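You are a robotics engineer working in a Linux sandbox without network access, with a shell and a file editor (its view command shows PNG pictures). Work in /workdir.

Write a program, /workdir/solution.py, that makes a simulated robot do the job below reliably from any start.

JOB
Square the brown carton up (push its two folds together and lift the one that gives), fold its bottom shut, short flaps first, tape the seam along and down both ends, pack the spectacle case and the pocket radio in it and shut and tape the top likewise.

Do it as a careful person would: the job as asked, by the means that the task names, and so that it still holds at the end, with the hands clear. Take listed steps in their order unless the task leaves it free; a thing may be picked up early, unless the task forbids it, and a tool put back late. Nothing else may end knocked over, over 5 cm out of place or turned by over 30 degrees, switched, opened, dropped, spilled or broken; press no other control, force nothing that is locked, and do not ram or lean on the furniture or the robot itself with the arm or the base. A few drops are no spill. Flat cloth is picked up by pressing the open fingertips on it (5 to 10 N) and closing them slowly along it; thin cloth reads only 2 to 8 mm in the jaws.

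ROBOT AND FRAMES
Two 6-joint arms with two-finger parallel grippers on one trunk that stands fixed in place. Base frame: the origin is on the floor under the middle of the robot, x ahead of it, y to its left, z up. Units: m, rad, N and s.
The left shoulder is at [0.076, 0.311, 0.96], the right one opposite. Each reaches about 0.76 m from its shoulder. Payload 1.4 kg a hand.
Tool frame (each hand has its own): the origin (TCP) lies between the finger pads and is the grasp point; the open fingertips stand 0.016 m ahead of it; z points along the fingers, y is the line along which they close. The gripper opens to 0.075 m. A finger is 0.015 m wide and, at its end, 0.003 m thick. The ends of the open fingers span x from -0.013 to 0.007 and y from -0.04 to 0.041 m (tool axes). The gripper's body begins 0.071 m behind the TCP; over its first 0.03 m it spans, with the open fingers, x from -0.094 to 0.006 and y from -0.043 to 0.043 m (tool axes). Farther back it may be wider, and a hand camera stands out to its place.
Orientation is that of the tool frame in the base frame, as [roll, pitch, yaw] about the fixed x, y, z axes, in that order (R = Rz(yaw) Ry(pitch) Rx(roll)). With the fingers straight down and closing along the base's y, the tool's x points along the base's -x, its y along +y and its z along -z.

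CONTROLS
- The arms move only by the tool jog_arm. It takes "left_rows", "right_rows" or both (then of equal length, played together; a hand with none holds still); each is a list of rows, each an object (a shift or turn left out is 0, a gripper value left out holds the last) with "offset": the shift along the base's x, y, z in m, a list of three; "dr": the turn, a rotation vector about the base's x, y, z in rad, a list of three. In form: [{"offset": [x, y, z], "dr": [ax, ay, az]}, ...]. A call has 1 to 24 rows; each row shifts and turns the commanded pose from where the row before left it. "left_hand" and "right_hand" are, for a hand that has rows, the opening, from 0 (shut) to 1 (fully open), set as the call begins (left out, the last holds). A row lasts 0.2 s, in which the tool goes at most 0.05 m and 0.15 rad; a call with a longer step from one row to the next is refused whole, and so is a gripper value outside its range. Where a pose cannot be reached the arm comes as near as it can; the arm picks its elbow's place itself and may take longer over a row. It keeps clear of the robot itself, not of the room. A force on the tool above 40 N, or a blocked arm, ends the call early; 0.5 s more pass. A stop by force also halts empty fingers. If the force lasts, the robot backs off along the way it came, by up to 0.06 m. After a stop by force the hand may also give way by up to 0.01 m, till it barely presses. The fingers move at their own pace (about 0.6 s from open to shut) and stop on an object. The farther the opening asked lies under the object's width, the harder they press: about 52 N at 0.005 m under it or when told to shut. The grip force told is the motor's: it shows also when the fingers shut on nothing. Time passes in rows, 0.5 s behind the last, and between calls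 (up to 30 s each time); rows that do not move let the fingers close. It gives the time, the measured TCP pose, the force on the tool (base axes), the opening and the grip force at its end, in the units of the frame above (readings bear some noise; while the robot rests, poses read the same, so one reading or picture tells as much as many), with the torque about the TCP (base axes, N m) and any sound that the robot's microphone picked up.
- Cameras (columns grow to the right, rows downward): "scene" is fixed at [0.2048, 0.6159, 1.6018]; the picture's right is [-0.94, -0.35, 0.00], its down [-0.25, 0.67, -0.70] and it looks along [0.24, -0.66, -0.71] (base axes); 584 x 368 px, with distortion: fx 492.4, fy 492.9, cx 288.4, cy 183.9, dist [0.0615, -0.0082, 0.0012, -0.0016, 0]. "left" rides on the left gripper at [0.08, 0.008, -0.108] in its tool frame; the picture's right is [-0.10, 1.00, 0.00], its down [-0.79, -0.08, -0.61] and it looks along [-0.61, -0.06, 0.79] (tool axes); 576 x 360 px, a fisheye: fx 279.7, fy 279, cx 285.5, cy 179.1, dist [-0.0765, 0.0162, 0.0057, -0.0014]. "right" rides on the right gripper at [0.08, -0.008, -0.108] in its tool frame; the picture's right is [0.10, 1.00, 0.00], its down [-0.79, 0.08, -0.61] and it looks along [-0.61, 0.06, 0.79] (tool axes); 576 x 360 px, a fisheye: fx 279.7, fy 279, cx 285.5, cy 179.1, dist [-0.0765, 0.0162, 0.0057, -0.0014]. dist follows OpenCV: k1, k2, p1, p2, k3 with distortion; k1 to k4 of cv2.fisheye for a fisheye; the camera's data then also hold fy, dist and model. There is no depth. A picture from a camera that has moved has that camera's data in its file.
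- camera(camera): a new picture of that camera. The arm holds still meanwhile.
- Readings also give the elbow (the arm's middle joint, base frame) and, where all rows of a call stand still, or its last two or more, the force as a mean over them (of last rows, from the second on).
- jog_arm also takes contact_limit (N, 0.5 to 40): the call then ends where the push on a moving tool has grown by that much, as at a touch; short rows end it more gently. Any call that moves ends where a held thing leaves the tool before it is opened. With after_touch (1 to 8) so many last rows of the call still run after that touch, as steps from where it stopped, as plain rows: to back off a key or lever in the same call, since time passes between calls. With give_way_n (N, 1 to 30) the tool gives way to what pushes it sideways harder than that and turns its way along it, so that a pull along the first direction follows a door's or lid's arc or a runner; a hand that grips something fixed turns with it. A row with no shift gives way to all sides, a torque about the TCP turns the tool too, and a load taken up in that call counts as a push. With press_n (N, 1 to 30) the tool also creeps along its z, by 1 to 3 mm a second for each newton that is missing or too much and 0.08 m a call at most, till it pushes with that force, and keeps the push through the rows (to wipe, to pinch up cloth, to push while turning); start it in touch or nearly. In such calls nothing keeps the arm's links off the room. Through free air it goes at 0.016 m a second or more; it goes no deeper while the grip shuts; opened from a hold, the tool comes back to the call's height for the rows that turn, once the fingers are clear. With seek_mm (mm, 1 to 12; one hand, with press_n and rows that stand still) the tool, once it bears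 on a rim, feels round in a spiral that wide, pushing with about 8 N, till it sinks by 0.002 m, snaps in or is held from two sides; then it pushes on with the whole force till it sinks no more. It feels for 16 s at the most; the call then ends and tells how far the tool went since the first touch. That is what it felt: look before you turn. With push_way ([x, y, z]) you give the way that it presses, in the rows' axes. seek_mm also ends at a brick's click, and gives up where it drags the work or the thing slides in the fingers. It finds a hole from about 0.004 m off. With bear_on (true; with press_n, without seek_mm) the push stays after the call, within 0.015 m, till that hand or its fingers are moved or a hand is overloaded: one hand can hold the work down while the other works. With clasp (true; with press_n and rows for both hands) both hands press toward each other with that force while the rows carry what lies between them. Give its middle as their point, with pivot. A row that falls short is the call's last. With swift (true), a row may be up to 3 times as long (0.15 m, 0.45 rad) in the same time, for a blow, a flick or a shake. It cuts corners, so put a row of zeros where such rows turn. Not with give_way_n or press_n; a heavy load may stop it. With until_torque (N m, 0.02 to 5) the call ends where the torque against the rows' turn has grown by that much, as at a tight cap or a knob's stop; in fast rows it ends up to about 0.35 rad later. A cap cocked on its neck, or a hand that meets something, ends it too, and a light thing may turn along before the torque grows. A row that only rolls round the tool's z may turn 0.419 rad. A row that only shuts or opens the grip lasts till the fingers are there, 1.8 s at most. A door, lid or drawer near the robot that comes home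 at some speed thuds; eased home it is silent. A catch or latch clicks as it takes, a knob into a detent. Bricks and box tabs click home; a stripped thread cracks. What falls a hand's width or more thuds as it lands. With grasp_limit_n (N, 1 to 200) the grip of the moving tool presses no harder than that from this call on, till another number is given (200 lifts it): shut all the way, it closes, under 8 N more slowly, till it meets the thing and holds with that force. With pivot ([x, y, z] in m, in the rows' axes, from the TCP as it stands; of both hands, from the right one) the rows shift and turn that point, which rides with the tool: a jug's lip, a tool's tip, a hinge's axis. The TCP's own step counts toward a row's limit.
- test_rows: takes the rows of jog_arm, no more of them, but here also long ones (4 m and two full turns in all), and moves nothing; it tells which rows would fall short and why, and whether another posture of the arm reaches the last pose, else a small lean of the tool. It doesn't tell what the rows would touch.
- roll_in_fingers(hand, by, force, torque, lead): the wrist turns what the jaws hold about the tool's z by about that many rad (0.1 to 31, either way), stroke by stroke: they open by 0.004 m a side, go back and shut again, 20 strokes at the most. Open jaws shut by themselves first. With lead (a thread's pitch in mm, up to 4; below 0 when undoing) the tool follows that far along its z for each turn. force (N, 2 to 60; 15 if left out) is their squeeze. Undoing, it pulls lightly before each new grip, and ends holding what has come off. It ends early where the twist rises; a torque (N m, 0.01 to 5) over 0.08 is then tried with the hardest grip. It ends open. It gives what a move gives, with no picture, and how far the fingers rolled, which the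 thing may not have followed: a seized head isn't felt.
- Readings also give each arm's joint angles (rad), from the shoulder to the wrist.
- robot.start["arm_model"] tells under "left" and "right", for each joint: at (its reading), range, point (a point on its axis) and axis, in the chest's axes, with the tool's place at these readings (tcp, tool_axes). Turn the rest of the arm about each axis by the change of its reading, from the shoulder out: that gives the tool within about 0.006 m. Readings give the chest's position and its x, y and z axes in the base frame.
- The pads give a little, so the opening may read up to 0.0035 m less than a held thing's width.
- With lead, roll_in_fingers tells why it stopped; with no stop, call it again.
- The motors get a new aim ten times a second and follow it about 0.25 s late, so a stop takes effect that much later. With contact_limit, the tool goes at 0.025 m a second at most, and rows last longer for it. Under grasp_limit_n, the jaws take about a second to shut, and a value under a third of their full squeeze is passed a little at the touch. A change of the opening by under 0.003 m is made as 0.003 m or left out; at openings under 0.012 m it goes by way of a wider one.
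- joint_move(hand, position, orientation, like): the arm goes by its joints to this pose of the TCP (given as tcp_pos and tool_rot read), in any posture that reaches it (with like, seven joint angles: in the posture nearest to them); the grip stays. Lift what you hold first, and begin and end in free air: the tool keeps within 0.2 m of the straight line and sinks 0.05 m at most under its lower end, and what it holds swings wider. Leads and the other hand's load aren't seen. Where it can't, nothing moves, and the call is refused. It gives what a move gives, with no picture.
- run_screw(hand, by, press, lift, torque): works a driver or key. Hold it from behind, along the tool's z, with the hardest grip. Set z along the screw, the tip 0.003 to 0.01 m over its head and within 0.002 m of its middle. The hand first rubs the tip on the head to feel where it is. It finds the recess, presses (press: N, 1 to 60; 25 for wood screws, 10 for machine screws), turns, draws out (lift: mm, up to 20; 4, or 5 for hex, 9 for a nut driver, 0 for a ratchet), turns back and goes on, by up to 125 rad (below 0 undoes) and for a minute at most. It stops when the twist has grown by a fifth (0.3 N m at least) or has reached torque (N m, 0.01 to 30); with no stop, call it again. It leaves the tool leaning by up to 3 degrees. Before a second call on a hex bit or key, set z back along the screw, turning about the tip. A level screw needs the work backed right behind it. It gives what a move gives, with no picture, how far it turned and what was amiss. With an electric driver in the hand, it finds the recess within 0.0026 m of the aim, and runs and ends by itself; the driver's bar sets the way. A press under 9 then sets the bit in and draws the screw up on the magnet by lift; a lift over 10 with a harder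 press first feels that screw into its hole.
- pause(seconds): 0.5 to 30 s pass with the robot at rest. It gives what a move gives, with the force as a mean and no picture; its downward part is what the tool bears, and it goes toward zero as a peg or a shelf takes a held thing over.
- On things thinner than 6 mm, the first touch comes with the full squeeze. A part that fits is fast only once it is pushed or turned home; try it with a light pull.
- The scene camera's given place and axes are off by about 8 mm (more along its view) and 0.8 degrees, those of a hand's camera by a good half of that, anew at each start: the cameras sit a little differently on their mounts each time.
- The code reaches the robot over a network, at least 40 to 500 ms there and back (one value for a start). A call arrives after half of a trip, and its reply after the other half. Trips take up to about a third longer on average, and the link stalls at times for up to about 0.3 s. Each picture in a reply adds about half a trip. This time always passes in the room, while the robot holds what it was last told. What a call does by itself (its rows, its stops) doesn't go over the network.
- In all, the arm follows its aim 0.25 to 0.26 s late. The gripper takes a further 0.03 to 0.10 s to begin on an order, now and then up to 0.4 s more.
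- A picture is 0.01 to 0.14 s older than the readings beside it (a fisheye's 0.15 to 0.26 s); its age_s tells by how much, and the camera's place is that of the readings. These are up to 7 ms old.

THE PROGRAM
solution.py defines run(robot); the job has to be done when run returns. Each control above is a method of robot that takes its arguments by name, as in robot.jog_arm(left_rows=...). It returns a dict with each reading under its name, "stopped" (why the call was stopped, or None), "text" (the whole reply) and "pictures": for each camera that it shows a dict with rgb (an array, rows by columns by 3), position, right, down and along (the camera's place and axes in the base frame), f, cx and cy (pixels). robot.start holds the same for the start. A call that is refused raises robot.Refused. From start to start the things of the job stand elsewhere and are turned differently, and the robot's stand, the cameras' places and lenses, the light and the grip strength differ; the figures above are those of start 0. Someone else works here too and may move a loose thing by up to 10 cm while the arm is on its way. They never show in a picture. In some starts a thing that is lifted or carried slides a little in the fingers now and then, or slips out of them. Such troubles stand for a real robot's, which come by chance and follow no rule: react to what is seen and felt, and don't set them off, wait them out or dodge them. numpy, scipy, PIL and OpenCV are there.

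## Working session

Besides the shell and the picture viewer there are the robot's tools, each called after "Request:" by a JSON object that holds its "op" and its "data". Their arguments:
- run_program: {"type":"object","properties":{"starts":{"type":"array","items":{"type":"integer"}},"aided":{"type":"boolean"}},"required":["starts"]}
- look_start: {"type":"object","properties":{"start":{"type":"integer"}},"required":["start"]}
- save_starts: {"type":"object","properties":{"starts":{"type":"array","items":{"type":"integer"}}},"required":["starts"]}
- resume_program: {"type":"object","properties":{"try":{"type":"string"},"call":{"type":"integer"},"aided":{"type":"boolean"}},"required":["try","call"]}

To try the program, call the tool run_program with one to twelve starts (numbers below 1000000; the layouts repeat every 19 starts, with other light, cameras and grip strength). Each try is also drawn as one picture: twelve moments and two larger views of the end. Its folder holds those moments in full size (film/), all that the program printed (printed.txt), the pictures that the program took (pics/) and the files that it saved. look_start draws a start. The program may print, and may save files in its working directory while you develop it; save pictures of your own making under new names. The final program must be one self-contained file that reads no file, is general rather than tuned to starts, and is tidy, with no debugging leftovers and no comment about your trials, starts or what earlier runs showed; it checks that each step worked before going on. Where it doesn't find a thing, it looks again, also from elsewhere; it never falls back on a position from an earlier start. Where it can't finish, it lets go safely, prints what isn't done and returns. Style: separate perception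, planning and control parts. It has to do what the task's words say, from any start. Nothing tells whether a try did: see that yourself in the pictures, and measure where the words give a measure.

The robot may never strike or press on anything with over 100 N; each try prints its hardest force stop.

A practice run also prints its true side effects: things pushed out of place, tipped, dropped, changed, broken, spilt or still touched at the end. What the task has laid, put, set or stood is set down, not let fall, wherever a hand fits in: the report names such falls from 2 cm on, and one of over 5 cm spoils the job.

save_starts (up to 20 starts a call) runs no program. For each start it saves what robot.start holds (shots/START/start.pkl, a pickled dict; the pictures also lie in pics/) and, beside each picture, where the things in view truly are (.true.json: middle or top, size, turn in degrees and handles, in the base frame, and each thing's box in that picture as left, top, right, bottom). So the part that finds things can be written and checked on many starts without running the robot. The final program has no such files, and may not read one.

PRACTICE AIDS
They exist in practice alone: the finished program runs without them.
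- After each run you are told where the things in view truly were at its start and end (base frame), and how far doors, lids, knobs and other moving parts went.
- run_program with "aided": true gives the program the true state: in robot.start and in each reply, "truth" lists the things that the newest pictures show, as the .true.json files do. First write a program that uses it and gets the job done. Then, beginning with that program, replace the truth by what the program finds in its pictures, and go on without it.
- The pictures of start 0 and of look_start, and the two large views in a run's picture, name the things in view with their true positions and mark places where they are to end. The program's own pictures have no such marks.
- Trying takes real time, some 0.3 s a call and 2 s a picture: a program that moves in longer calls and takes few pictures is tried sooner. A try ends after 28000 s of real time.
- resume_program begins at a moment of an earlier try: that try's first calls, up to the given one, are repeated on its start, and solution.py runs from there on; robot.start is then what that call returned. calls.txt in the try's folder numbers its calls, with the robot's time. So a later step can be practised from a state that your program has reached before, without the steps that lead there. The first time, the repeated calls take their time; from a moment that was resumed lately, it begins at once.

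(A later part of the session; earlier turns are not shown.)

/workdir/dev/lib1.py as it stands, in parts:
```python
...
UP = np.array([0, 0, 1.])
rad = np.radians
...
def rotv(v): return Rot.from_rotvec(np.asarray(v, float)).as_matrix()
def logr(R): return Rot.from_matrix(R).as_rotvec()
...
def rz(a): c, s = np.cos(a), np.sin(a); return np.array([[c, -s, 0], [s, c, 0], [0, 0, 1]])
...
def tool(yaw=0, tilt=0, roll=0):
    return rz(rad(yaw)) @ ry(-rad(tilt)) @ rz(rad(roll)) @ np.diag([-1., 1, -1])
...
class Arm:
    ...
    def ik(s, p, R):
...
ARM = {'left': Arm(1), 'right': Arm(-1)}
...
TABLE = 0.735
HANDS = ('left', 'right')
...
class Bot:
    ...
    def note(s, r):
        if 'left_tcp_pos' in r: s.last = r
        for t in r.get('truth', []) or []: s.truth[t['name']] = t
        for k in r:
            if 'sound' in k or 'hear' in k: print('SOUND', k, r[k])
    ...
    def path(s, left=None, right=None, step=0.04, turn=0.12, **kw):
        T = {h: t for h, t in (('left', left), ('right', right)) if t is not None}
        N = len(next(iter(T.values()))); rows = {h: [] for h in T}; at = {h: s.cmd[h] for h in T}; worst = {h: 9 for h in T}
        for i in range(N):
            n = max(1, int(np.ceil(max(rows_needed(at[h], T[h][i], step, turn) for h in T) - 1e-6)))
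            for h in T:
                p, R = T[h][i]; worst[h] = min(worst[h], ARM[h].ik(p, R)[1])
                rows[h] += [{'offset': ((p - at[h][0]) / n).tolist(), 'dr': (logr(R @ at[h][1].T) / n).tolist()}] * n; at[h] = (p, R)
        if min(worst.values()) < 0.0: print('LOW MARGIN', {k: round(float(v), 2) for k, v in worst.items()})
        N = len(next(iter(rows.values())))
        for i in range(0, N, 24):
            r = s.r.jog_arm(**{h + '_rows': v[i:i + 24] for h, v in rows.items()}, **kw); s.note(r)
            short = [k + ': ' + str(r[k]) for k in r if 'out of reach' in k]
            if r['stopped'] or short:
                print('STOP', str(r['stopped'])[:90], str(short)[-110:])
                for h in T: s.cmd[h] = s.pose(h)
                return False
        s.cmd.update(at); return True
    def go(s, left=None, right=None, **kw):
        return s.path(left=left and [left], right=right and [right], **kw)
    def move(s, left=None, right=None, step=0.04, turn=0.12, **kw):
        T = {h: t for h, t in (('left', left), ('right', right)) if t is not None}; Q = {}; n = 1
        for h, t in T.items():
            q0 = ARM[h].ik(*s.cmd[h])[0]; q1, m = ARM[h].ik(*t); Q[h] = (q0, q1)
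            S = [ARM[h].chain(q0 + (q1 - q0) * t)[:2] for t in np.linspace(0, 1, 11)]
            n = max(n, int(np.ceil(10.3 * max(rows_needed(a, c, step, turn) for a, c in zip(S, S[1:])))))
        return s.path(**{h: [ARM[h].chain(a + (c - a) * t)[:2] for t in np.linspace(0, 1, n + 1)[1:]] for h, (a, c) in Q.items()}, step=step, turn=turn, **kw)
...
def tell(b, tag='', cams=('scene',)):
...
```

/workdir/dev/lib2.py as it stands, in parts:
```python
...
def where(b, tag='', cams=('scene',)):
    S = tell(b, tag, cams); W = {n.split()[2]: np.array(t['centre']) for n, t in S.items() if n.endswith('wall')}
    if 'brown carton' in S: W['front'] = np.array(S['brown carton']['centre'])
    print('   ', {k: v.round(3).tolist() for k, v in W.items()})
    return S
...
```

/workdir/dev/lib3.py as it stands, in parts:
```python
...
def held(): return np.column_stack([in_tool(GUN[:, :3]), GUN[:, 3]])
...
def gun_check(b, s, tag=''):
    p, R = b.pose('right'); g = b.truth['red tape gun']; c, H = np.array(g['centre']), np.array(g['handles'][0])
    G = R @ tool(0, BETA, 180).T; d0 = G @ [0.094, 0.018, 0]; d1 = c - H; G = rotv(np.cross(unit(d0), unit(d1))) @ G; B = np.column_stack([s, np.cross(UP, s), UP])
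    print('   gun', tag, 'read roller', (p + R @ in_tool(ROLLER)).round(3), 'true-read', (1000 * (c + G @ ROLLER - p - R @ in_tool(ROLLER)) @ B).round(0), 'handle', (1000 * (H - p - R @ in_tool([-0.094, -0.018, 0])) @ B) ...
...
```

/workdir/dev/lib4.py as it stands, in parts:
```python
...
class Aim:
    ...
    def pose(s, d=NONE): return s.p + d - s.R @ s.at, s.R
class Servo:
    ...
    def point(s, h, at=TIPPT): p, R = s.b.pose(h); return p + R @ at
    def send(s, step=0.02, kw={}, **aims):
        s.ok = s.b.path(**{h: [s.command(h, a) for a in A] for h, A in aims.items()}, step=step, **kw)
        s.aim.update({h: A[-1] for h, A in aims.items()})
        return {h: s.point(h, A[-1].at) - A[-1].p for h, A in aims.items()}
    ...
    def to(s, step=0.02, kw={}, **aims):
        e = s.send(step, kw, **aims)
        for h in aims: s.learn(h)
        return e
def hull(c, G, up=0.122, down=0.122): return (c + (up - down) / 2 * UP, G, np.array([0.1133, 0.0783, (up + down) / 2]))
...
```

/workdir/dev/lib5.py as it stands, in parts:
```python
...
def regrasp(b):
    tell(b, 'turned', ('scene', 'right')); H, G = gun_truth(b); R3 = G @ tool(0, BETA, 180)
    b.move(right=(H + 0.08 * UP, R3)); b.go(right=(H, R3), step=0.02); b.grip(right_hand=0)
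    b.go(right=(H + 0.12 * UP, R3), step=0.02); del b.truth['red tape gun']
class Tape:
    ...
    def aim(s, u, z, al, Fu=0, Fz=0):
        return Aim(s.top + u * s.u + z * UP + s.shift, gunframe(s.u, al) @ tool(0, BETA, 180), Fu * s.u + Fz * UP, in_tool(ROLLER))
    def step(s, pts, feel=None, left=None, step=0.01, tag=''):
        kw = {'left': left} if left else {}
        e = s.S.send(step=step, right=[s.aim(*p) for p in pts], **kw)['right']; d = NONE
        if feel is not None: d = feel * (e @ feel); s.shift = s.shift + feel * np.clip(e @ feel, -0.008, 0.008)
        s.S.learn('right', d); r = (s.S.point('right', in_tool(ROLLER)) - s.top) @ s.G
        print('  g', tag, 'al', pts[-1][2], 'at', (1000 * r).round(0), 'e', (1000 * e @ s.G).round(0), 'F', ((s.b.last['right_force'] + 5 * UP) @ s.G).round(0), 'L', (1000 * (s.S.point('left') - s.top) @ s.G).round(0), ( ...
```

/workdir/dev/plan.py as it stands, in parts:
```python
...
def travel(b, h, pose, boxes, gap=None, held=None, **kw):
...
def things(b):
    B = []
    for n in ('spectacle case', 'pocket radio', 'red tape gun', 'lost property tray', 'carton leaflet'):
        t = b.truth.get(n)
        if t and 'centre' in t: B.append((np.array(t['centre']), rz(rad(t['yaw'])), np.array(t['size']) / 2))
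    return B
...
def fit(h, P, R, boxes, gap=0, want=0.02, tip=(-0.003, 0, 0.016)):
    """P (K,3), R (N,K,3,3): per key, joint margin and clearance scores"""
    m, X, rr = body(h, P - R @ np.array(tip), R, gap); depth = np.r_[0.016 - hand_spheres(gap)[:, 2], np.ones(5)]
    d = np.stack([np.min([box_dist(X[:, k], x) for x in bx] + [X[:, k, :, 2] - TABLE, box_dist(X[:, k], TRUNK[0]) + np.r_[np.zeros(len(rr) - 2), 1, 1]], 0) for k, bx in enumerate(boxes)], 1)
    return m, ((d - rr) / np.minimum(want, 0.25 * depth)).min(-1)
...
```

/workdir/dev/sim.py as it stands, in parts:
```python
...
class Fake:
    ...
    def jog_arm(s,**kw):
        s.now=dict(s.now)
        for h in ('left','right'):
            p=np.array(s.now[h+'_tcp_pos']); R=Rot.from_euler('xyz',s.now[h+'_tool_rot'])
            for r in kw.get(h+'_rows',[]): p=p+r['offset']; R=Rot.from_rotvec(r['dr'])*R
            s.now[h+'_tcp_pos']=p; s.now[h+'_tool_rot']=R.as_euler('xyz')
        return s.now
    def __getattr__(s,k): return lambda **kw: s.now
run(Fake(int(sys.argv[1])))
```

```bash
cd /workdir/dev
sed -i "s/for h in T: s.cmd\[h\] = s.pose(h)/for h in (HANDS if r['stopped'] else T): s.cmd[h] = s.pose(h)/; s/str(r\['stopped'\])\[:90\]/str(r['stopped'])[:160]/" lib1.py
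cat > e22.py <<'EOF'
VERB = True
def run(robot):
    b = Bot(robot); regrasp(b)
    c = np.array([0.447, -0.137, 0.856]); T = Tape(b, c + 0.049 * UP, -48); s = T.u; top = T.top; box_ = [hull(c, T.G)]; S = T.S
    RL = tool(-48, 50); H = top - 0.015 * s
    travel(b, 'left', Aim(H + 0.07 * UP, RL).pose(), box_ + things(b), gap=0.05)
    for z, F in ((0.055, 0), (0.045, 1), (0.035, 3), (0.025, 5), (0.015, 7), (0.007, 9)):
        e = S.to(step=0.01, left=[Aim(H + z * UP, RL, -F * UP)] * 2)
    H = H + 0.004 * UP; LA = lambda f: [Aim(H, RL, -(10.5 + 0.6 * f) * UP + f * s)] * 2
    e = S.send(left=LA(0))['left']; print((1000 * e @ T.G).round(0), b.last['left_force'])
    where(b, 'hold', ('scene', 'left'))
    travel(b, 'right', T.aim(0.175, -0.01, 80).pose(), box_ + things(b), held=held())
    for u, z in ((0.17, -0.02), (0.155, -0.045), (0.145, -0.045), (0.135, -0.045)): T.step([(u, z, 80)] * 2, step=0.02)
    where(b, 'near', ('scene', 'left')); gun_check(b, s)
    for F in (2, 4, 6): T.step([(0.1253, -0.045, 80, -F)] * 2, feel=s, left=LA(F / 2), step=0.007)
    where(b, 'wall', ('scene', 'left'))
    for z in (-0.035, -0.022, -0.01): T.step([(0.1253, z, 80, -6, 1)] * 2, feel=s)
    where(b, 'up', ('scene', 'left'))
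EOF
./mk.sh lib1.py lib2.py plan.py lib3.py lib4.py lib5.py e22.py; python sim.py 11 | grep -a -i -E "error|route"
```

```text
(no output)
```

Request:
{"op": "resume_program", "data": {"try": "039_start11", "call": 183, "aided": true}}

```text
start 11: the program ran to its end; ended at 389 s after 36 calls; force stops 0; side effects: carton back bottom is still touched; carton front bottom is still touched; tape gun is still touched; picture: runs/041_start11/film.png
truly, at the start (base frame, m): brown carton middle [0.494, -0.051, 0.737], turned -87.0 degrees; spectacle case middle [0.577, 0.24, 0.757], turned 114.0 degrees; brown carton inside top [0.455, -0.053, 0.813], turned -87.0 degrees; pocket radio middle [0.546, 0.316, 0.77], turned -160.0 degrees; brown carton back bottom flap middle [0.418, -0.205, 0.746], turned to 0.0 degrees (shut 90.0, open 0.0); red tape gun middle [0.56, -0.484, 0.764], turned 4.0 degrees; brown carton back wall middle [0.502, -0.201, 0.746], turned to 178.0 degrees (shut 90.0, open 0.0); brown carton back top flap middle [0.586, -0.197, 0.746], turned to 0.0 degrees (shut 90.0, open 0.0)
truly, at the end (base frame, m): brown carton middle [0.367, -0.16, 0.856], turned -45.0 degrees; spectacle case middle [0.577, 0.24, 0.757], turned 114.0 degrees; brown carton inside top [0.421, -0.105, 0.896], turned -45.0 degrees; pocket radio middle [0.546, 0.316, 0.77], turned -160.0 degrees; brown carton right bottom flap middle [0.477, -0.158, 0.899], turned to 89.3 degrees (shut 90.0, open 0.0); brown carton front bottom flap middle [0.392, -0.134, 0.914], turned to 71.5 degrees (shut 90.0, open 0.0); brown carton back bottom flap middle [0.454, -0.081, 0.913], turned to 74.1 degrees (shut 90.0, open 0.0); red tape gun middle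 [0.522, -0.206, 1.058], turned -41.0 degrees; brown carton right wall middle [0.503, -0.186, 0.856], turned to 87.5 degrees (shut 90.0, open 0.0); brown carton left bottom flap middle [0.37, -0.056, 0.898], turned to 90.8 degrees (shut 90.0, open 0.0); brown carton back wall middle [0.48, -0.055, 0.856], turned to 92.5 degrees (shut 90.0, open 0.0); brown carton left wall middle [0.344, -0.028, 0.856], turned to 87.5 degrees (shut 90.0, open 0.0); brown carton back top flap middle [0.479, -0.056, 0.773], turned to 1.1 degrees (shut 90.0, open 0.0); brown carton left top flap middle [0.344, -0.029, 0.777], turned to 1.1 degrees (shut 90.0, open 0.0); carton leaflet middle [0.883, -0.101, 0.868], turned -109.0 degrees
truly, parts that move: brown carton back bottom flap turns from 90 (shut) to 0 (open) degrees: 0 at the start, 0 to 90.3 on the way, 74.1 at the end; brown carton back wall turns from 90 (shut) to 0 (open) degrees: 178 at the start, 92.5 to 178 on the way, 92.5 at the end; brown carton back top flap turns from 90 (shut) to 0 (open) degrees: 0 at the start, 0 to 1.1 on the way, 1.1 at the end; brown carton left wall turns from 90 (shut) to 0 (open) degrees: 87.4 at the start, 87.4 to 87.5 on the way, 87.5 at the end; brown carton left bottom flap turns from 90 (shut) to 0 (open) degrees: 90.9 at the start, 90.8 to 90.9 on the way, 90.8 at the end; brown carton left top flap turns from 90 (shut) to 0 (open) degrees: 1.1 at the start, 1.1 to 1.1 on the way, 1.1 at the end; brown carton front bottom flap turns from 90 (shut) to 0 (open) degrees: 53 at the start, 53 to 90.3 on the way, 71.5 at the end; brown carton front top flap turns from 90 (shut) to 0 (open) degrees: -0 at the start, -0 to -0 on the way, 0 at the end
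0.388, -0.186, 0.856] yaw=-48.0 tilt=90 lw=87 lbf=91 fbf=53 kbf=53 rbf=89 F [0.3, -1.6, 0.1] [0.1, -0.4, -0.4]
[ 3. -0.  2.] [-0.1, 0.4, 11.6]
[hold] t=358 c=[0.388, -0.186, 0.856] yaw=-48.0 tilt=90 fbf=90 kbf=90 lbf=91 lw=87 F [-0.1, 0.4, 11.6] [-0.2, 0.2, -4.5]
    {'back': [0.506, -0.087, 0.856], 'left': [0.372, -0.054, 0.856], 'right': [0.523, -0.219, 0.856], 'front': [0.388, -0.186, 0.856]}
  g  al 80 at [178.   4.  -7.] e [ 8.  4. 13.] F [1. 1. 1.] L [-12.  -0.   6.] [ 0.  0. 12.]
  g  al 80 at [154.  -1. -44.] e [-1. -1.  1.] F [2. 1. 1.] L [-12.  -0.   6.] [-0.  0. 12.]
  g  al 80 at [146.  -0. -43.] e [ 1. -0.  2.] F [1. 0. 1.] L [-12.  -0.   6.] [ 0. -1. 12.]
  g  al 80 at [137.   0. -46.] e [ 2.  0. -1.] F [1. 0. 2.] L [-12.  -0.   6.] [ 1.  0. 12.]
[near] t=372 c=[0.388, -0.186, 0.856] yaw=-48.0 tilt=90 fbf=90 kbf=90 lbf=91 lw=87 F [0.7, -0.6, 11.8] [1.3, -0.7, -2.9]
    {'back': [0.506, -0.087, 0.856], 'left': [0.372, -0.054, 0.856], 'right': [0.523, -0.219, 0.856], 'front': [0.388, -0.186, 0.856]}
   gun  read roller [ 0.539 -0.238  0.859] true-read [-3.  4. -0.] handle [-0.  5. -1.] -50.0 90
  g  al 80 at [126.   1. -44.] e [1. 1. 1.] F [ 4. -0.  3.] L [-10.  -0.   6.] [ 1.  0. 11.]
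SOUND heard rip, snap
STOP stopped in row 4 (left hand): the arm was blocked (hand on something outside); the commanded pose is now the measured one []
  g  al 80 at [119. -19. -68.] e [ -6. -19. -23.] F [ 1. -1.  1.] L [ 9.  1. 32.] [ 1. -0.  2.]
SOUND heard rip
STOP stopped in row 21 (left hand): the arm was blocked (hand on something outside); the commanded pose is now the measured one []
  g  al 80 at [ 89.   4. -52.] e [-31.   4.  -7.] F [1. 0. 2.] L [14.  0. 28.] [-1. -1.  3.]
[wall] t=382 c=[0.367, -0.16, 0.856] yaw=-45.0 tilt=90 fbf=72 kbf=74 lbf=91 lw=87 rbf=89 F [-0.8, 0.1, 3.1] [1.0, -0.7, -3.5]
    {'right': [0.503, -0.187, 0.856], 'back': [0.48, -0.056, 0.856], 'left': [0.345, -0.029, 0.856], 'front': [0.367, -0.16, 0.856]}
  g  al 80 at [86. 28. -7.] e [-26.  28.  28.] F [ 5.  0. -0.] L [13.  0. 27.] [-3. -1.  3.]
  g  al 80 at [80. 20.  4.] e [-24.  20.  26.] F [ 3. -1.  2.] L [13. -0. 27.] [-2.  0.  2.]
  g  al 80 at [78.  9.  5.] e [-17.   9.  15.] F [ 4. -1. -2.] L [13. -0. 27.] [-2.  0.  4.]
[up] t=388 c=[0.367, -0.16, 0.856] yaw=-45.0 tilt=90 rbf=89 fbf=72 kbf=74 lbf=91 lw=88 F [-1.2, 1.9, 3.8] [2.3, -3.8, -7.1]
    {'right': [0.503, -0.186, 0.856], 'back': [0.48, -0.055, 0.856], 'left': [0.344, -0.028, 0.856], 'front': [0.367, -0.16, 0.856]}
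```

```bash
cd /workdir/dev; cat > e23.py <<'EOF'
def run(robot):
    b = Bot(robot); S = Servo(b); A = ARM['left']
    def off(c):
        p, R = b.pose('left'); return 'pos %.3f rot %.2f' % (np.linalg.norm(c[0] - p), np.linalg.norm(logr(c[1] @ R.T))), (A.ik(*c)[0] - A.ik(p, R)[0]).round(2).tolist(), b.last['left_force']
    for name, P, R, n in (('A6', [0.42, 0.13, TABLE], tool(-25, 50), 6), ('A2', [0.42, 0.13, TABLE], tool(-25, 50), 2), ('V6', [0.40, 0.14, TABLE], tool(-25, 8), 6)):
        P = np.array(P); b.move(left=Aim(P + 0.05 * UP, R).pose(), left_hand=0); S.send(left=[Aim(P, R, -4 * UP)]); last = None
        for F in np.arange(6, 26, 1.0):
            S.send(left=[Aim(P, R, -F * UP)] * n)
            if not S.ok: break
            last = off(b.cmd['left'])
        print(name, F, last)
        b.go(left=Aim(P + 0.05 * UP, R).pose())
    R = tool(-25, 50); P = np.array([0.42, 0.13, TABLE]); b.move(left=Aim(P + 0.05 * UP, R).pose()); S.send(left=[Aim(P, R, -5 * UP)])
    for F in (12, 20):
        r = robot.jog_arm(left_rows=[{}] * 15, press_n=F, push_way=[0, 0, -1], bear_on=True); b.note(r); print(r['text'][:700]); print(S.point('left') - P, np.degrees(logr(b.pose('left')[1] @ R.T)))
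        b.go(right=(b.cmd['right'][0] + 0.02 * UP, b.cmd['right'][1]), step=0.002); print(b.last['left_force'])
EOF
./mk.sh lib1.py lib2.py plan.py lib3.py lib4.py lib5.py e23.py; sed -i 's/^run(Fake/try: Fake.text = ""\nexcept: pass\nrun(Fake/' sim.py; python sim.py 11 2>&1| grep -a -i -E "margin|error|route"
```

```text
KeyError: 'offset'
```

Request:
{"op": "run_program", "data": {"starts": [11], "aided": true}}

```text
start 11: the program ran to its end; ended at 75 s after 37 calls; force stops 5, the hardest at 53 N; side effects: none; picture: runs/042_start11/film.png
truly, at the start (base frame, m): brown carton middle [0.494, -0.051, 0.737], turned -87.0 degrees; spectacle case middle [0.577, 0.24, 0.757], turned 114.0 degrees; brown carton inside top [0.455, -0.053, 0.813], turned -87.0 degrees; pocket radio middle [0.546, 0.316, 0.77], turned -160.0 degrees; brown carton back bottom flap middle [0.418, -0.205, 0.746], turned to 0.0 degrees (shut 90.0, open 0.0); red tape gun middle [0.56, -0.484, 0.764], turned 4.0 degrees; brown carton back wall middle [0.502, -0.201, 0.746], turned to 178.0 degrees (shut 90.0, open 0.0); brown carton back top flap middle [0.586, -0.197, 0.746], turned to 0.0 degrees (shut 90.0, open 0.0)
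truly, at the end (base frame, m): brown carton middle [0.494, -0.051, 0.737], turned -87.0 degrees; spectacle case middle [0.577, 0.24, 0.757], turned 114.0 degrees; brown carton inside top [0.455, -0.053, 0.813], turned -87.0 degrees; pocket radio middle [0.546, 0.316, 0.77], turned -160.0 degrees; brown carton left bottom flap middle [0.413, -0.02, 0.743], turned to 0.0 degrees (shut 90.0, open 0.0); brown carton left wall middle [0.493, -0.016, 0.743], turned to 2.0 degrees (shut 90.0, open 0.0); brown carton front bottom flap middle [0.411, -0.055, 0.737], turned to 0.0 degrees (shut 90.0, open 0.0); lost property tray middle [0.562, 0.277, 0.742], turned 112.0 degrees; brown carton left top flap middle [0.572, -0.012, 0.743], turned to 0.0 degrees (shut 90.0, open 0.0); brown carton front top flap middle [0.578, -0.047, 0.737], turned to 0.0 degrees (shut 90.0, open 0.0); brown carton back bottom flap middle [0.418, -0.205, 0.746], turned to 0.0 degrees (shut 90.0, open 0.0); brown carton back wall middle [0.502, -0.201, 0.746], turned to 178.0 degrees (shut 90.0, open 0.0); red tape gun middle [0.56, -0.484, 0.764], turned 4.0 degrees; brown carton back top flap middle [0.586, -0.197, 0.746], turned to 0.0 degrees (shut 90.0, open 0.0)
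truly, parts that move: brown carton back bottom flap turns from 90 (shut) to 0 (open) degrees: 0 at the start, 0 to 0 on the way, 0 at the end; brown carton back wall turns from 90 (shut) to 0 (open) degrees: 178 at the start, 178 to 178 on the way, 178 at the end; brown carton back top flap turns from 90 (shut) to 0 (open) degrees: 0 at the start, 0 to 0 on the way, 0 at the end; brown carton left bottom flap turns from 90 (shut) to 0 (open) degrees: 0 at the start, 0 to 0 on the way, 0 at the end; brown carton left wall turns from 90 (shut) to 0 (open) degrees: 2 at the start, 2 to 2 on the way, 2 at the end; brown carton front bottom flap turns from 90 (shut) to 0 (open) degrees: 0 at the start, 0 to 0 on the way, 0 at the end; brown carton left top flap turns from 90 (shut) to 0 (open) degrees: 0 at the start, 0 to 0 on the way, 0 at the end; brown carton front top flap turns from 90 (shut) to 0 (open) degrees: 0 at the start, 0 to 0 on the way, 0 at the end
STOP stopped in row 4 (left hand): the force on the tool passed its limit at 40 N (the readings are from after the stop); the commanded pose is now the measured one []
STOP stopped in row 5 (left hand): the force on the tool passed its limit at 45 N (the readings are from after the stop); the commanded pose is now the measured one []
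A6 6.0 None
STOP stopped in row 4 (left hand): the force on the tool passed its limit at 40 N (the readings are from after the stop); the commanded pose is now the measured one []
STOP stopped in row 4 (left hand): the force on the tool passed its limit at 43 N (the readings are from after the stop); the commanded pose is now the measured one []
A2 6.0 None
V6 25.0 ('pos 0.057 rot 0.11', [0.01, 0.1, 0.06, -0.05, 0.0, 0.0], [0.6, -1.4, 26.5])
STOP stopped in row 4 (left hand): the force on the tool passed its limit at 53 N (the readings are from after the stop); the commanded pose is now the measured one []
time: 65.5
left_tcp_pos: [0.3925, 0.1413, 0.7512]
left_tool_rot: [3.14, 0.827, 2.703]
left_force: [-8.8, 4.4, 14.4]
left_mean force: [-9.06, 4.12, 14.26]
left_still pressing with: 12
left_ft_torque: [0.05, 0.08, 0.03]
left_finger_gap: 0.0
left_grasp_force: 0.0
left_joint angles: [0.449, 0.524, 0.0, 2.58, -0.789, 1.581, 0.007]
left_elbow: [0.1968, 0.234, 1.1893]
right_tcp_pos: [0.2794, -0.4403, 0.9588]
right_tool_rot: [-3.129, -0.003, 3.14]
right_force: [-0.3, -0.2, 0.2]
right_mean force: [0.09, 0.12, -0.05]
right_ft_torque: [0.01, 0.02, -0.01]
right_finger_gap: 0.0751
right_grasp_force: 0.1
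right_joint angles: [-0.483, 0.101, 0.0, 1.803, 1.234, 1.583, -0.482]
right_elbow: [0.101, -0.3221, 1.
[-0.015   0.0055  0.0076] [ 1.163   2.3445 -0.0609]
[-9.8, 5.0, 14.5]
time: 72.0
left_tcp_pos: [0.394, 0.1408, 0.7506]
left_tool_rot: [3.14, 0.841, 2.705]
left_force: [-13.4, 5.7, 20.7]
left_mean force: [-13.16, 5.78, 21.47]
left_still pressing with: 20
left_ft_torque: [0.09, 0.14, 0.03]
left_finger_gap: 0.0
left_grasp_force: 0.0
left_joint angles: [0.449, 0.536, 0.0, 2.583, -0.817, 1.581, 0.007]
left_elbow: [0.1989, 0.2329, 1.187]
right_tcp_pos: [0.2789, -0.4402, 0.9761]
right_tool_rot: [-3.133, -0.008, 3.14]
right_force: [-0.2, 0.4, -0.3]
right_mean force: [-0.16, 0.06, -0.65]
right_ft_torque: [0.0, -0.03, -0.01]
right_finger_gap: 0.0751
right_grasp_force: 0.1
right_joint angles: [-0.483, 0.101, 0.0, 1.735, 1.309, 1.583, -0.48]
right_elbow: [0.101, -0.3221, 
[-0.0134  0.0049  0.0072] [0.8211 1.6189 0.0541]
[-14.0, 5.4, 22.0]
```

```bash
cd /workdir/dev
sed -i "s/p=p+r\['offset'\]; R=Rot.from_rotvec(r\['dr'\])\*R/p=p+r.get('offset',[0,0,0]); R=Rot.from_rotvec(r.get('dr',[0,0,0]))*R/" sim.py
cat > e23.py <<'EOF'
def run(robot):
    b = Bot(robot); S = Servo(b); A = ARM['left']
    def off(c):
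        p, R = b.pose('left'); return 'pos %.3f rot %.2f' % (np.linalg.norm(c[0] - p), np.linalg.norm(logr(c[1] @ R.T))), (A.ik(*c)[0] - A.ik(p, R)[0]).round(2).tolist(), b.last['left_force']
    for name, P, R, n in (('A6', [0.46, 0.12, TABLE], tool(-25, 42, 0), 6), ('A2', [0.46, 0.12, TABLE], tool(-25, 42, 0), 2), ('B6', [0.46, 0.12, TABLE], tool(-25, 25, 0), 6)):
        P = np.array(P); print(fit('left', P[None], R[None, None], [things(b)]))
        b.move(left=Aim(P + 0.05 * UP, R).pose(), left_hand=0); S.send(left=[Aim(P, R, -4 * UP)], step=0.01); last = None
        for F in np.arange(6, 24, 1.0):
            S.send(left=[Aim(P, R, -F * UP)] * n)
            if not S.ok: break
            last = off(b.cmd['left'])
        print(name, F, last)
        b.go(left=Aim(P + 0.05 * UP, R).pose())
EOF
./mk.sh lib1.py lib2.py plan.py lib3.py lib4.py lib5.py e23.py; python sim.py 11 2>&1| tail -12
```

```text
(array([[0.8072]]), array([[0.9676]]))
A6 23.0 ('pos 0.000 rot 0.00', [0.0, -0.0, -0.0, 0.0, -0.0, 0.0], [0.5, 0.2, 0.2])
(array([[0.8072]]), array([[0.9676]]))
A2 23.0 ('pos 0.000 rot 0.00', [0.0, -0.0, -0.0, 0.0, -0.0, 0.0], [0.5, 0.2, 0.2])
(array([[1.1528]]), array([[2.2413]]))
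B6 23.0 ('pos 0.000 rot 0.00', [0.0, 0.0, -0.0, 0.0, -0.0, 0.0], [0.5, 0.2, 0.2])
```

Request:
{"op": "run_program", "data": {"starts": [11], "aided": true}}

```text
start 11: the program ran to its end; ended at 109 s after 63 calls; force stops 1, the hardest at 41 N; side effects: none; picture: runs/043_start11/film.png
truly, at the start (base frame, m): brown carton middle [0.494, -0.051, 0.737], turned -87.0 degrees; spectacle case middle [0.577, 0.24, 0.757], turned 114.0 degrees; brown carton inside top [0.455, -0.053, 0.813], turned -87.0 degrees; pocket radio middle [0.546, 0.316, 0.77], turned -160.0 degrees; brown carton back bottom flap middle [0.418, -0.205, 0.746], turned to 0.0 degrees (shut 90.0, open 0.0); red tape gun middle [0.56, -0.484, 0.764], turned 4.0 degrees; brown carton back wall middle [0.502, -0.201, 0.746], turned to 178.0 degrees (shut 90.0, open 0.0); brown carton back top flap middle [0.586, -0.197, 0.746], turned to 0.0 degrees (shut 90.0, open 0.0)
truly, at the end (base frame, m): brown carton middle [0.494, -0.051, 0.737], turned -87.0 degrees; spectacle case middle [0.577, 0.24, 0.757], turned 114.0 degrees; brown carton inside top [0.455, -0.053, 0.813], turned -87.0 degrees; pocket radio middle [0.546, 0.316, 0.77], turned -160.0 degrees; brown carton left bottom flap middle [0.413, -0.02, 0.743], turned to 0.0 degrees (shut 90.0, open 0.0); brown carton left wall middle [0.493, -0.016, 0.743], turned to 2.0 degrees (shut 90.0, open 0.0); lost property tray middle [0.562, 0.277, 0.742], turned 112.0 degrees; brown carton front bottom flap middle [0.411, -0.055, 0.737], turned to 0.0 degrees (shut 90.0, open 0.0); brown carton left top flap middle [0.572, -0.012, 0.743], turned to 0.0 degrees (shut 90.0, open 0.0); brown carton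 front top flap middle [0.578, -0.047, 0.737], turned to 0.0 degrees (shut 90.0, open 0.0); brown carton back bottom flap middle [0.418, -0.205, 0.746], turned to 0.0 degrees (shut 90.0, open 0.0); brown carton back wall middle [0.502, -0.201, 0.746], turned to 178.0 degrees (shut 90.0, open 0.0); brown carton back top flap middle [0.586, -0.197, 0.746], turned to 0.0 degrees (shut 90.0, open 0.0); red tape gun middle [0.56, -0.484, 0.764], turned 4.0 degrees
truly, parts that move: brown carton back bottom flap turns from 90 (shut) to 0 (open) degrees: 0 at the start, 0 to 0 on the way, 0 at the end; brown carton back wall turns from 90 (shut) to 0 (open) degrees: 178 at the start, 178 to 178 on the way, 178 at the end; brown carton back top flap turns from 90 (shut) to 0 (open) degrees: 0 at the start, 0 to 0 on the way, 0 at the end; brown carton left wall turns from 90 (shut) to 0 (open) degrees: 2 at the start, 2 to 2 on the way, 2 at the end; brown carton left bottom flap turns from 90 (shut) to 0 (open) degrees: 0 at the start, 0 to 0 on the way, 0 at the end; brown carton left top flap turns from 90 (shut) to 0 (open) degrees: 0 at the start, 0 to 0 on the way, 0 at the end; brown carton front bottom flap turns from 90 (shut) to 0 (open) degrees: 0 at the start, 0 to 0 on the way, 0 at the end; brown carton front top flap turns from 90 (shut) to 0 (open) degrees: 0 at the start, 0 to 0 on the way, 0 at the end
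(array([[0.8072]]), array([[0.9676]]))
A6 23.0 ('pos 0.137 rot 0.43', [0.0, 0.16, 0.05, 0.22, 0.01, 0.0], [-8.1, 3.6, 38.7])
(array([[0.8072]]), array([[0.9676]]))
STOP stopped in row 2 (left hand): the force on the tool passed its limit at 41 N (the readings are from after the stop); the commanded pose is now the measured one []
A2 23.0 ('pos 0.131 rot 0.41', [0.0, 0.15, 0.05, 0.21, 0.0, -0.0], [-9.7, 3.4, 36.9])
(array([[1.1528]]), array([[2.2413]]))
B6 23.0 ('pos 0.087 rot 0.20', [-0.0, 0.11, 0.1, -0.01, 0.0, -0.0], [-2.0, 2.1, 34.6])
```

```bash
cd /workdir/dev; cat > e23.py <<'EOF'
def run(robot):
    b = Bot(robot); A = ARM['left']
    def off(c):
        p, R = b.pose('left'); return 'pos %.3f rot %.2f' % (np.linalg.norm(c[0] - p), np.linalg.norm(logr(c[1] @ R.T))), (A.ik(*c)[0] - A.ik(p, R)[0]).round(2).tolist(), b.last['left_force']
    c = np.array([0.447, -0.137, 0.856]); G = rz(rad(-48)); s = G[:, 0]; H = c + 0.053 * UP - 0.015 * s
    for name, R, n, f in (('50', tool(-48, 50), 6, 0), ('50f', tool(-48, 50), 6, 0.25), ('35', tool(-48, 35), 6, 0), ('50n2', tool(-48, 50), 2, 0)):
        S = Servo(b); print(A.ik(*Aim(H, R).pose())[1])
        travel(b, 'left', Aim(H + 0.06 * UP, R).pose(), [hull(c, G)] + things(b), gap=0.05)
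        S.send(left=[Aim(H + z * UP, R, -F * UP) for z, F in ((0.035, 2), (0.02, 5), (0.005, 8))], step=0.01); last = None
        for F in np.arange(8, 20, 1.0):
            S.send(left=[Aim(H, R, -F * UP + f * F * s)] * n)
            if not S.ok: break
            last = off(b.cmd['left'])
        print(name, F, last)
        b.go(left=Aim(H + 0.06 * UP, R).pose(), step=0.02)
EOF
./mk.sh lib1.py lib2.py plan.py lib3.py lib4.py lib5.py e23.py; python sim.py 11 2>&1| tail -12
```

```text
1.106255535683311
50 19.0 ('pos 0.000 rot 0.00', [0.0, 0.0, -0.0, 0.0, -0.0, 0.0], [0.5, 0.2, 0.2])
1.106255535683311
50f 19.0 ('pos 0.000 rot 0.00', [0.0, 0.0, -0.0, 0.0, -0.0, 0.0], [0.5, 0.2, 0.2])
0.4423493565359127
35 19.0 ('pos 0.000 rot 0.00', [-0.0, 0.0, -0.0, 0.0, -0.0, 0.0], [0.5, 0.2, 0.2])
1.106255535683311
50n2 19.0 ('pos 0.000 rot 0.00', [0.0, 0.0, -0.0, 0.0, -0.0, 0.0], [0.5, 0.2, 0.2])
```

Request:
{"op": "resume_program", "data": {"try": "039_start11", "call": 183, "aided": true}}

```text
start 11: the program ran to its end; ended at 406 s after 38 calls; force stops 0; side effects: none; picture: runs/044_start11/film.png
truly, at the start (base frame, m): brown carton middle [0.494, -0.051, 0.737], turned -87.0 degrees; spectacle case middle [0.577, 0.24, 0.757], turned 114.0 degrees; brown carton inside top [0.455, -0.053, 0.813], turned -87.0 degrees; pocket radio middle [0.546, 0.316, 0.77], turned -160.0 degrees; brown carton back bottom flap middle [0.418, -0.205, 0.746], turned to 0.0 degrees (shut 90.0, open 0.0); red tape gun middle [0.56, -0.484, 0.764], turned 4.0 degrees; brown carton back wall middle [0.502, -0.201, 0.746], turned to 178.0 degrees (shut 90.0, open 0.0); brown carton back top flap middle [0.586, -0.197, 0.746], turned to 0.0 degrees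 (shut 90.0, open 0.0)
truly, at the end (base frame, m): brown carton middle [0.415, -0.173, 0.856], turned -51.0 degrees; spectacle case middle [0.577, 0.24, 0.757], turned 114.0 degrees; pocket radio middle [0.546, 0.316, 0.77], turned -160.0 degrees; brown carton front bottom flap middle [0.439, -0.154, 0.925], turned to 53.3 degrees (shut 90.0, open 0.0); brown carton left bottom flap middle [0.429, -0.068, 0.898], turned to 90.7 degrees (shut 90.0, open 0.0); brown carton back bottom flap middle [0.512, -0.096, 0.925], turned to 52.8 degrees (shut 90.0, open 0.0); red tape gun middle [0.497, -0.433, 0.764], turned 70.0 degrees; brown carton left wall middle [0.405, -0.038, 0.856], turned to 89.4 degrees (shut 90.0, open 0.0); brown carton right bottom flap middle [0.522, -0.182, 0.9], turned to 87.6 degrees (shut 90.0, open 0.0); brown carton back wall middle [0.535, -0.077, 0.856], turned to 90.6 degrees (shut 90.0, open 0.0); brown carton right wall middle [0.546, -0.211, 0.856], turned to 89.4 degrees (shut 90.0, open 0.0); brown carton left top flap middle [0.405, -0.039, 0.777], turned to 1.1 degrees (shut 90.0, open 0.0); brown carton front top flap middle [0.416, -0.172, 0.773], turned to 1.1 degrees (shut 90.0, open 0.0); brown carton back top flap middle [0.535, -0.077, 0.773], turned to 0.9 degrees (shut 90.0, open 0.0); brown carton right top flap middle [0.546, -0.211, 0.777], turned to -0.1 degrees (shut 90.0, open 0.0)
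truly, parts that move: brown carton back bottom flap turns from 90 (shut) to 0 (open) degrees: 0 at the start, 0 to 90.3 on the way, 52.8 at the end; brown carton back wall turns from 90 (shut) to 0 (open) degrees: 178 at the start, 90.6 to 178 on the way, 90.6 at the end; brown carton back top flap turns from 90 (shut) to 0 (open) degrees: 0 at the start, 0 to 4.1 on the way, 0.9 at the end; brown carton left wall turns from 90 (shut) to 0 (open) degrees: 87.4 at the start, 87.4 to 89.4 on the way, 89.4 at the end; brown carton left bottom flap turns from 90 (shut) to 0 (open) degrees: 90.9 at the start, 90.7 to 90.9 on the way, 90.7 at the end; brown carton left top flap turns from 90 (shut) to 0 (open) degrees: 1.1 at the start, 1.1 to 1.1 on the way, 1.1 at the end; brown carton front bottom flap turns from 90 (shut) to 0 (open) degrees: 53 at the start, 53 to 90.3 on the way, 53.3 at the end; brown carton front top flap turns from 90 (shut) to 0 (open) degrees: -0 at the start, -2.1 to 1.6 on the way, 1.1 at the end
1.106255535683311
STOP stopped in row 6 (left hand): the arm was blocked (hand on something outside); the commanded pose is now the measured one []
50 12.0 ('pos 0.104 rot 0.32', [0.0, 0.08, 0.05, 0.19, -0.01, -0.0], [-0.6, -0.3, 10.8])
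1.106255535683311
STOP stopped in row 6 (left hand): the arm was blocked (hand on something outside); the commanded pose is now the measured one []
50f 10.0 ('pos 0.076 rot 0.21', [0.0, 0.04, 0.07, 0.1, -0.0, -0.0], [0.5, 0.4, 12.6])
0.4423493565359127
STOP stopped in row 3 (left hand): the arm was blocked (hand on something outside); the commanded pose is now the measured one []
35 19.0 ('pos 0.108 rot 0.30', [0.01, 0.11, 0.11, 0.07, 0.02, 0.01], [-3.9, 1.0, 26.9])
1.106255535683311
STOP stopped in row 2 (left hand): the arm was blocked (hand on something outside); the commanded pose is now the measured one []
50n2 12.0 ('pos 0.108 rot 0.32', [-0.0, 0.09, 0.07, 0.15, 0.03, 0.02], [-3.7, 4.4, 18.3])
```

```bash
cd /workdir/dev
cat > e22.py <<'EOF'
VERB = True
def run(robot):
    b = Bot(robot); regrasp(b)
    c = np.array([0.447, -0.137, 0.856]); T = Tape(b, c + 0.049 * UP, -48); s = T.u; top = T.top; box_ = [hull(c, T.G)]; S = T.S
    RL = tool(-48, 38); H = top - 0.025 * s
    travel(b, 'left', Aim(H + 0.07 * UP, RL).pose(), box_ + things(b), gap=0.05)
    for z, F in ((0.045, 1), (0.025, 5), (0.007, 8)): S.send(step=0.01, left=[Aim(H + z * UP, RL, -F * UP)] * 2)
    H = H + 0.003 * UP
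    e = S.send(left=[Aim(H, RL, -11 * UP + 1.5 * s)])['left']; print((1000 * e @ T.G).round(0), b.last['left_force'], np.linalg.norm(b.cmd['left'][0] - b.pose('left')[0]))
    where(b, 'hold', ('scene', 'left'))
    travel(b, 'right', T.aim(0.175, -0.01, 80).pose(), box_ + things(b), held=held())
    for u, z in ((0.17, -0.02), (0.155, -0.045), (0.145, -0.045), (0.135, -0.045)): T.step([(u, z, 80)] * 2, step=0.02)
    for F in (2, 3.5, 4.5): T.step([(0.1253, -0.045, 80, -F)] * 2, feel=s, step=0.007)
    where(b, 'wall', ('scene', 'left'))
    for z in (-0.035, -0.022, -0.01): T.step([(0.1253, z, 80, -4.5, 1)] * 2, feel=s)
    where(b, 'up', ('scene', 'left'))
EOF
./mk.sh lib1.py lib2.py plan.py lib3.py lib4.py lib5.py e22.py; python sim.py 11 2>&1| grep -a -i -E "error|route"
```

```text
(no output)
```

Request:
{"op": "resume_program", "data": {"try": "039_start11", "call": 183, "aided": true}}

```text
start 11: the program ran to its end; ended at 377 s after 30 calls; force stops 0; side effects: carton back bottom is still touched; carton front bottom is still touched; tape gun is still touched; picture: runs/045_start11/film.png
truly, at the start (base frame, m): brown carton middle [0.494, -0.051, 0.737], turned -87.0 degrees; spectacle case middle [0.577, 0.24, 0.757], turned 114.0 degrees; brown carton inside top [0.455, -0.053, 0.813], turned -87.0 degrees; pocket radio middle [0.546, 0.316, 0.77], turned -160.0 degrees; brown carton back bottom flap middle [0.418, -0.205, 0.746], turned to 0.0 degrees (shut 90.0, open 0.0); red tape gun middle [0.56, -0.484, 0.764], turned 4.0 degrees; brown carton back wall middle [0.502, -0.201, 0.746], turned to 178.0 degrees (shut 90.0, open 0.0); brown carton back top flap middle [0.586, -0.197, 0.746], turned to 0.0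 degrees (shut 90.0, open 0.0)
truly, at the end (base frame, m): brown carton middle [0.388, -0.186, 0.856], turned -48.0 degrees; spectacle case middle [0.577, 0.24, 0.757], turned 114.0 degrees; brown carton inside top [0.445, -0.134, 0.896], turned -48.0 degrees; pocket radio middle [0.546, 0.316, 0.77], turned -160.0 degrees; brown carton left bottom flap middle [0.396, -0.083, 0.898], turned to 90.9 degrees (shut 90.0, open 0.0); brown carton front bottom flap middle [0.416, -0.16, 0.902], turned to 90.3 degrees (shut 90.0, open 0.0); brown carton back bottom flap middle [0.478, -0.113, 0.902], turned to 89.8 degrees (shut 90.0, open 0.0); brown carton left wall middle [0.372, -0.054, 0.856], turned to 87.4 degrees (shut 90.0, open 0.0); red tape gun middle [0.551, -0.245, 1.044], turned -50.0 degrees; brown carton back wall middle [0.506, -0.087, 0.856], turned to 92.6 degrees (shut 90.0, open 0.0); brown carton right bottom flap middle [0.498, -0.19, 0.898], turned to 90.0 degrees (shut 90.0, open 0.0); brown carton left top flap middle [0.372, -0.054, 0.777], turned to 1.1 degrees (shut 90.0, open 0.0); brown carton right wall middle [0.522, -0.219, 0.856], turned to 87.4 degrees (shut 90.0, open 0.0); brown carton back top flap middle [0.506, -0.087, 0.773], turned to 1.0 degrees (shut 90.0, open 0.0); lost property tray middle [0.562, 0.277, 0.742], turned 112.0 degrees
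truly, parts that move: brown carton back bottom flap turns from 90 (shut) to 0 (open) degrees: 0 at the start, 0 to 89.8 on the way, 89.8 at the end; brown carton back wall turns from 90 (shut) to 0 (open) degrees: 178 at the start, 92.6 to 178 on the way, 92.6 at the end; brown carton back top flap turns from 90 (shut) to 0 (open) degrees: 0 at the start, 0 to 1.1 on the way, 1 at the end; brown carton left wall turns from 90 (shut) to 0 (open) degrees: 87.4 at the start, 87.4 to 87.4 on the way, 87.4 at the end; brown carton left bottom flap turns from 90 (shut) to 0 (open) degrees: 90.9 at the start, 90.9 to 90.9 on the way, 90.9 at the end; brown carton left top flap turns from 90 (shut) to 0 (open) degrees: 1.1 at the start, 1.1 to 1.1 on the way, 1.1 at the end; brown carton front bottom flap turns from 90 (shut) to 0 (open) degrees: 53 at the start, 53 to 90.3 on the way, 90.3 at the end; brown carton front top flap turns from 90 (shut) to 0 (open) degrees: -0 at the start, -0 to 0.1 on the way, 0.1 at the end
[turned] t=327 c=[0.388, -0.186, 0.856] yaw=-48.0 tilt=90 lw=87 lbf=91 fbf=53 kbf=53 rbf=89 F [0.3, -1.6, 0.1] [0.1, -0.4, -0.4]
[-2.  0.  3.] [0.0, 0.7, 13.8] 0.07563320554306499
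[hold] t=352 c=[0.388, -0.186, 0.856] yaw=-48.0 tilt=90 lbf=91 fbf=90 kbf=90 lw=87 rbf=90 F [0.0, 0.7, 13.8] [-0.2, -0.5, -5.0]
    {'left': [0.372, -0.054, 0.856], 'back': [0.506, -0.087, 0.856], 'right': [0.523, -0.219, 0.856], 'front': [0.388, -0.186, 0.856]}
  g  al 80 at [180.   3.  -9.] e [10.  3. 11.] F [3. 2. 1.] L [-27.  -1.   6.] [-2.  0. 13.]
  g  al 80 at [154.  -2. -44.] e [-1. -2.  1.] F [1. 2. 0.] L [-27.  -1.   6.] [-1.  0. 13.]
  g  al 80 at [146.   1. -42.] e [1. 1. 3.] F [2. 0. 1.] L [-27.  -1.   6.] [-0.  0. 13.]
  g  al 80 at [137.   1. -44.] e [2. 1. 1.] F [2. 1. 2.] L [-27.  -1.   6.] [-1. -1. 14.]
  g  al 80 at [125.  -1. -45.] e [-0. -1.  0.] F [3. 0. 2.] L [-27.  -1.   6.] [-1.  1. 14.]
SOUND heard rip
  g  al 80 at [124.  -1. -45.] e [-1. -1. -0.] F [ 4. -0.  0.] L [-27.  -1.   6.] [-0. -1. 13.]
  g  al 80 at [123.  -1. -45.] e [-1. -1. -0.] F [ 4. -2.  1.] L [-28.  -1.   6.] [-0.  0. 12.]
[wall] t=371 c=[0.388, -0.186, 0.856] yaw=-48.0 tilt=90 lbf=91 fbf=90 kbf=90 lw=87 rbf=90 F [-0.2, 0.3, 12.0] [1.6, -4.3, -3.9]
    {'left': [0.372, -0.054, 0.856], 'back': [0.506, -0.087, 0.856], 'right': [0.522, -0.219, 0.856], 'front': [0.388, -0.186, 0.856]}
SOUND heard rip
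  g  al 80 at [123.   1. -37.] e [ 0.  1. -2.] F [ 5. -1. -1.] L [-28.  -1.   6.] [-1.  0. 13.]
  g  al 80 at [124.   3. -23.] e [ 0.  3. -1.] F [4. 0. 1.] L [-28.  -1.   6.] [-1.  0. 12.]
SOUND heard rip
  g  al 80 at [123.   1.  -9.] e [-0.  1.  1.] F [ 4. -1. -0.] L [-28.  -1.   6.] [-1. -0. 13.]
[up] t=376 c=[0.388, -0.186, 0.856] yaw=-48.0 tilt=90 lbf=91 fbf=90 kbf=90 lw=87 F [-1.1, 1.0, 12.9] [2.2, -3.2, -5.4]
    {'left': [0.372, -0.054, 0.856], 'back': [0.506, -0.087, 0.856], 'right': [0.522, -0.219, 0.856], 'front': [0.388, -0.186, 0.856]}
```

```bash
cd /workdir/dev; cat >> lib5.py <<'EOF'
def dump(b, S, **more):
    print('STATE', json.dumps({'cmd': {h: np.r_[b.cmd[h][0], logr(b.cmd[h][1])].round(4).tolist() for h in HANDS}, 'bias': {h: S.bias[h].round(3).tolist() for h in HANDS}, **{k: np.round(v, 4).tolist() for k, v in more.items()}}))
def undump(b, S, d):
    for h in HANDS: b.cmd[h] = np.array(d['cmd'][h][:3]), rotv(d['cmd'][h][3:]); S.bias[h] = np.array(d['bias'][h])
EOF
python - <<'EOF'
s=open('e22.py').read().replace("    where(b, 'hold', ('scene', 'left'))\n","").replace("    where(b, 'wall', ('scene', 'left'))\n","").replace("    where(b, 'up', ('scene', 'left'))\n","")
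s+='''    for th, al in ((0, 80), (25, 78), (50, 76), (75, 74), (90, 72)):
        n = np.cos(rad(th)) * s + np.sin(rad(th)) * UP
        T.step([(0.1133 + 0.012 * np.cos(rad(th)), 0.012 * np.sin(rad(th)) - 0.002 * np.cos(rad(th)), al, -4.5 * np.cos(rad(th)) - 1.0 * np.sin(rad(th)), -4.5 * np.sin(rad(th)) + np.cos(rad(th)))] * 2, feel=n, tag=str(th))
    for u in (0.1, 0.085, 0.07): T.step([(u, 0.012, 72, -1, -5.5)] * 2, feel=UP)
    where(b, 'top', ('scene', 'left')); gun_check(b, s); dump(b, S, shift=T.shift)
    S.send(left=[Aim(H, RL, -4 * UP), Aim(H + 0.02 * UP, RL), Aim(H + 0.03 * UP - 0.06 * s, RL)]); where(b, 'free', ('scene', 'left'))
    travel(b, 'left', Aim([0.42, 0.2, 1.0], tool(-30, 50)).pose(), box_ + things(b))
    for u, al in ((0.055, 62), (0.035, 52), (0.01, 45), (-0.015, 40), (-0.04, 40), (-0.065, 40), (-0.09, 40)):
        T.step([(u, 0.012, al, -1.5, -8)] * 2, feel=UP)
        if u in (0.035, -0.04, -0.09): where(b, 'run', ('scene',))
    tell(b, '', ('left',)); dump(b, S, shift=T.shift)
'''
open('e24.py','w').write(s)
EOF
./mk.sh lib1.py lib2.py plan.py lib3.py lib4.py lib5.py e24.py; python sim.py 11 2>&1| grep -a -i -E "error|route"
```

```text
(no output)
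```

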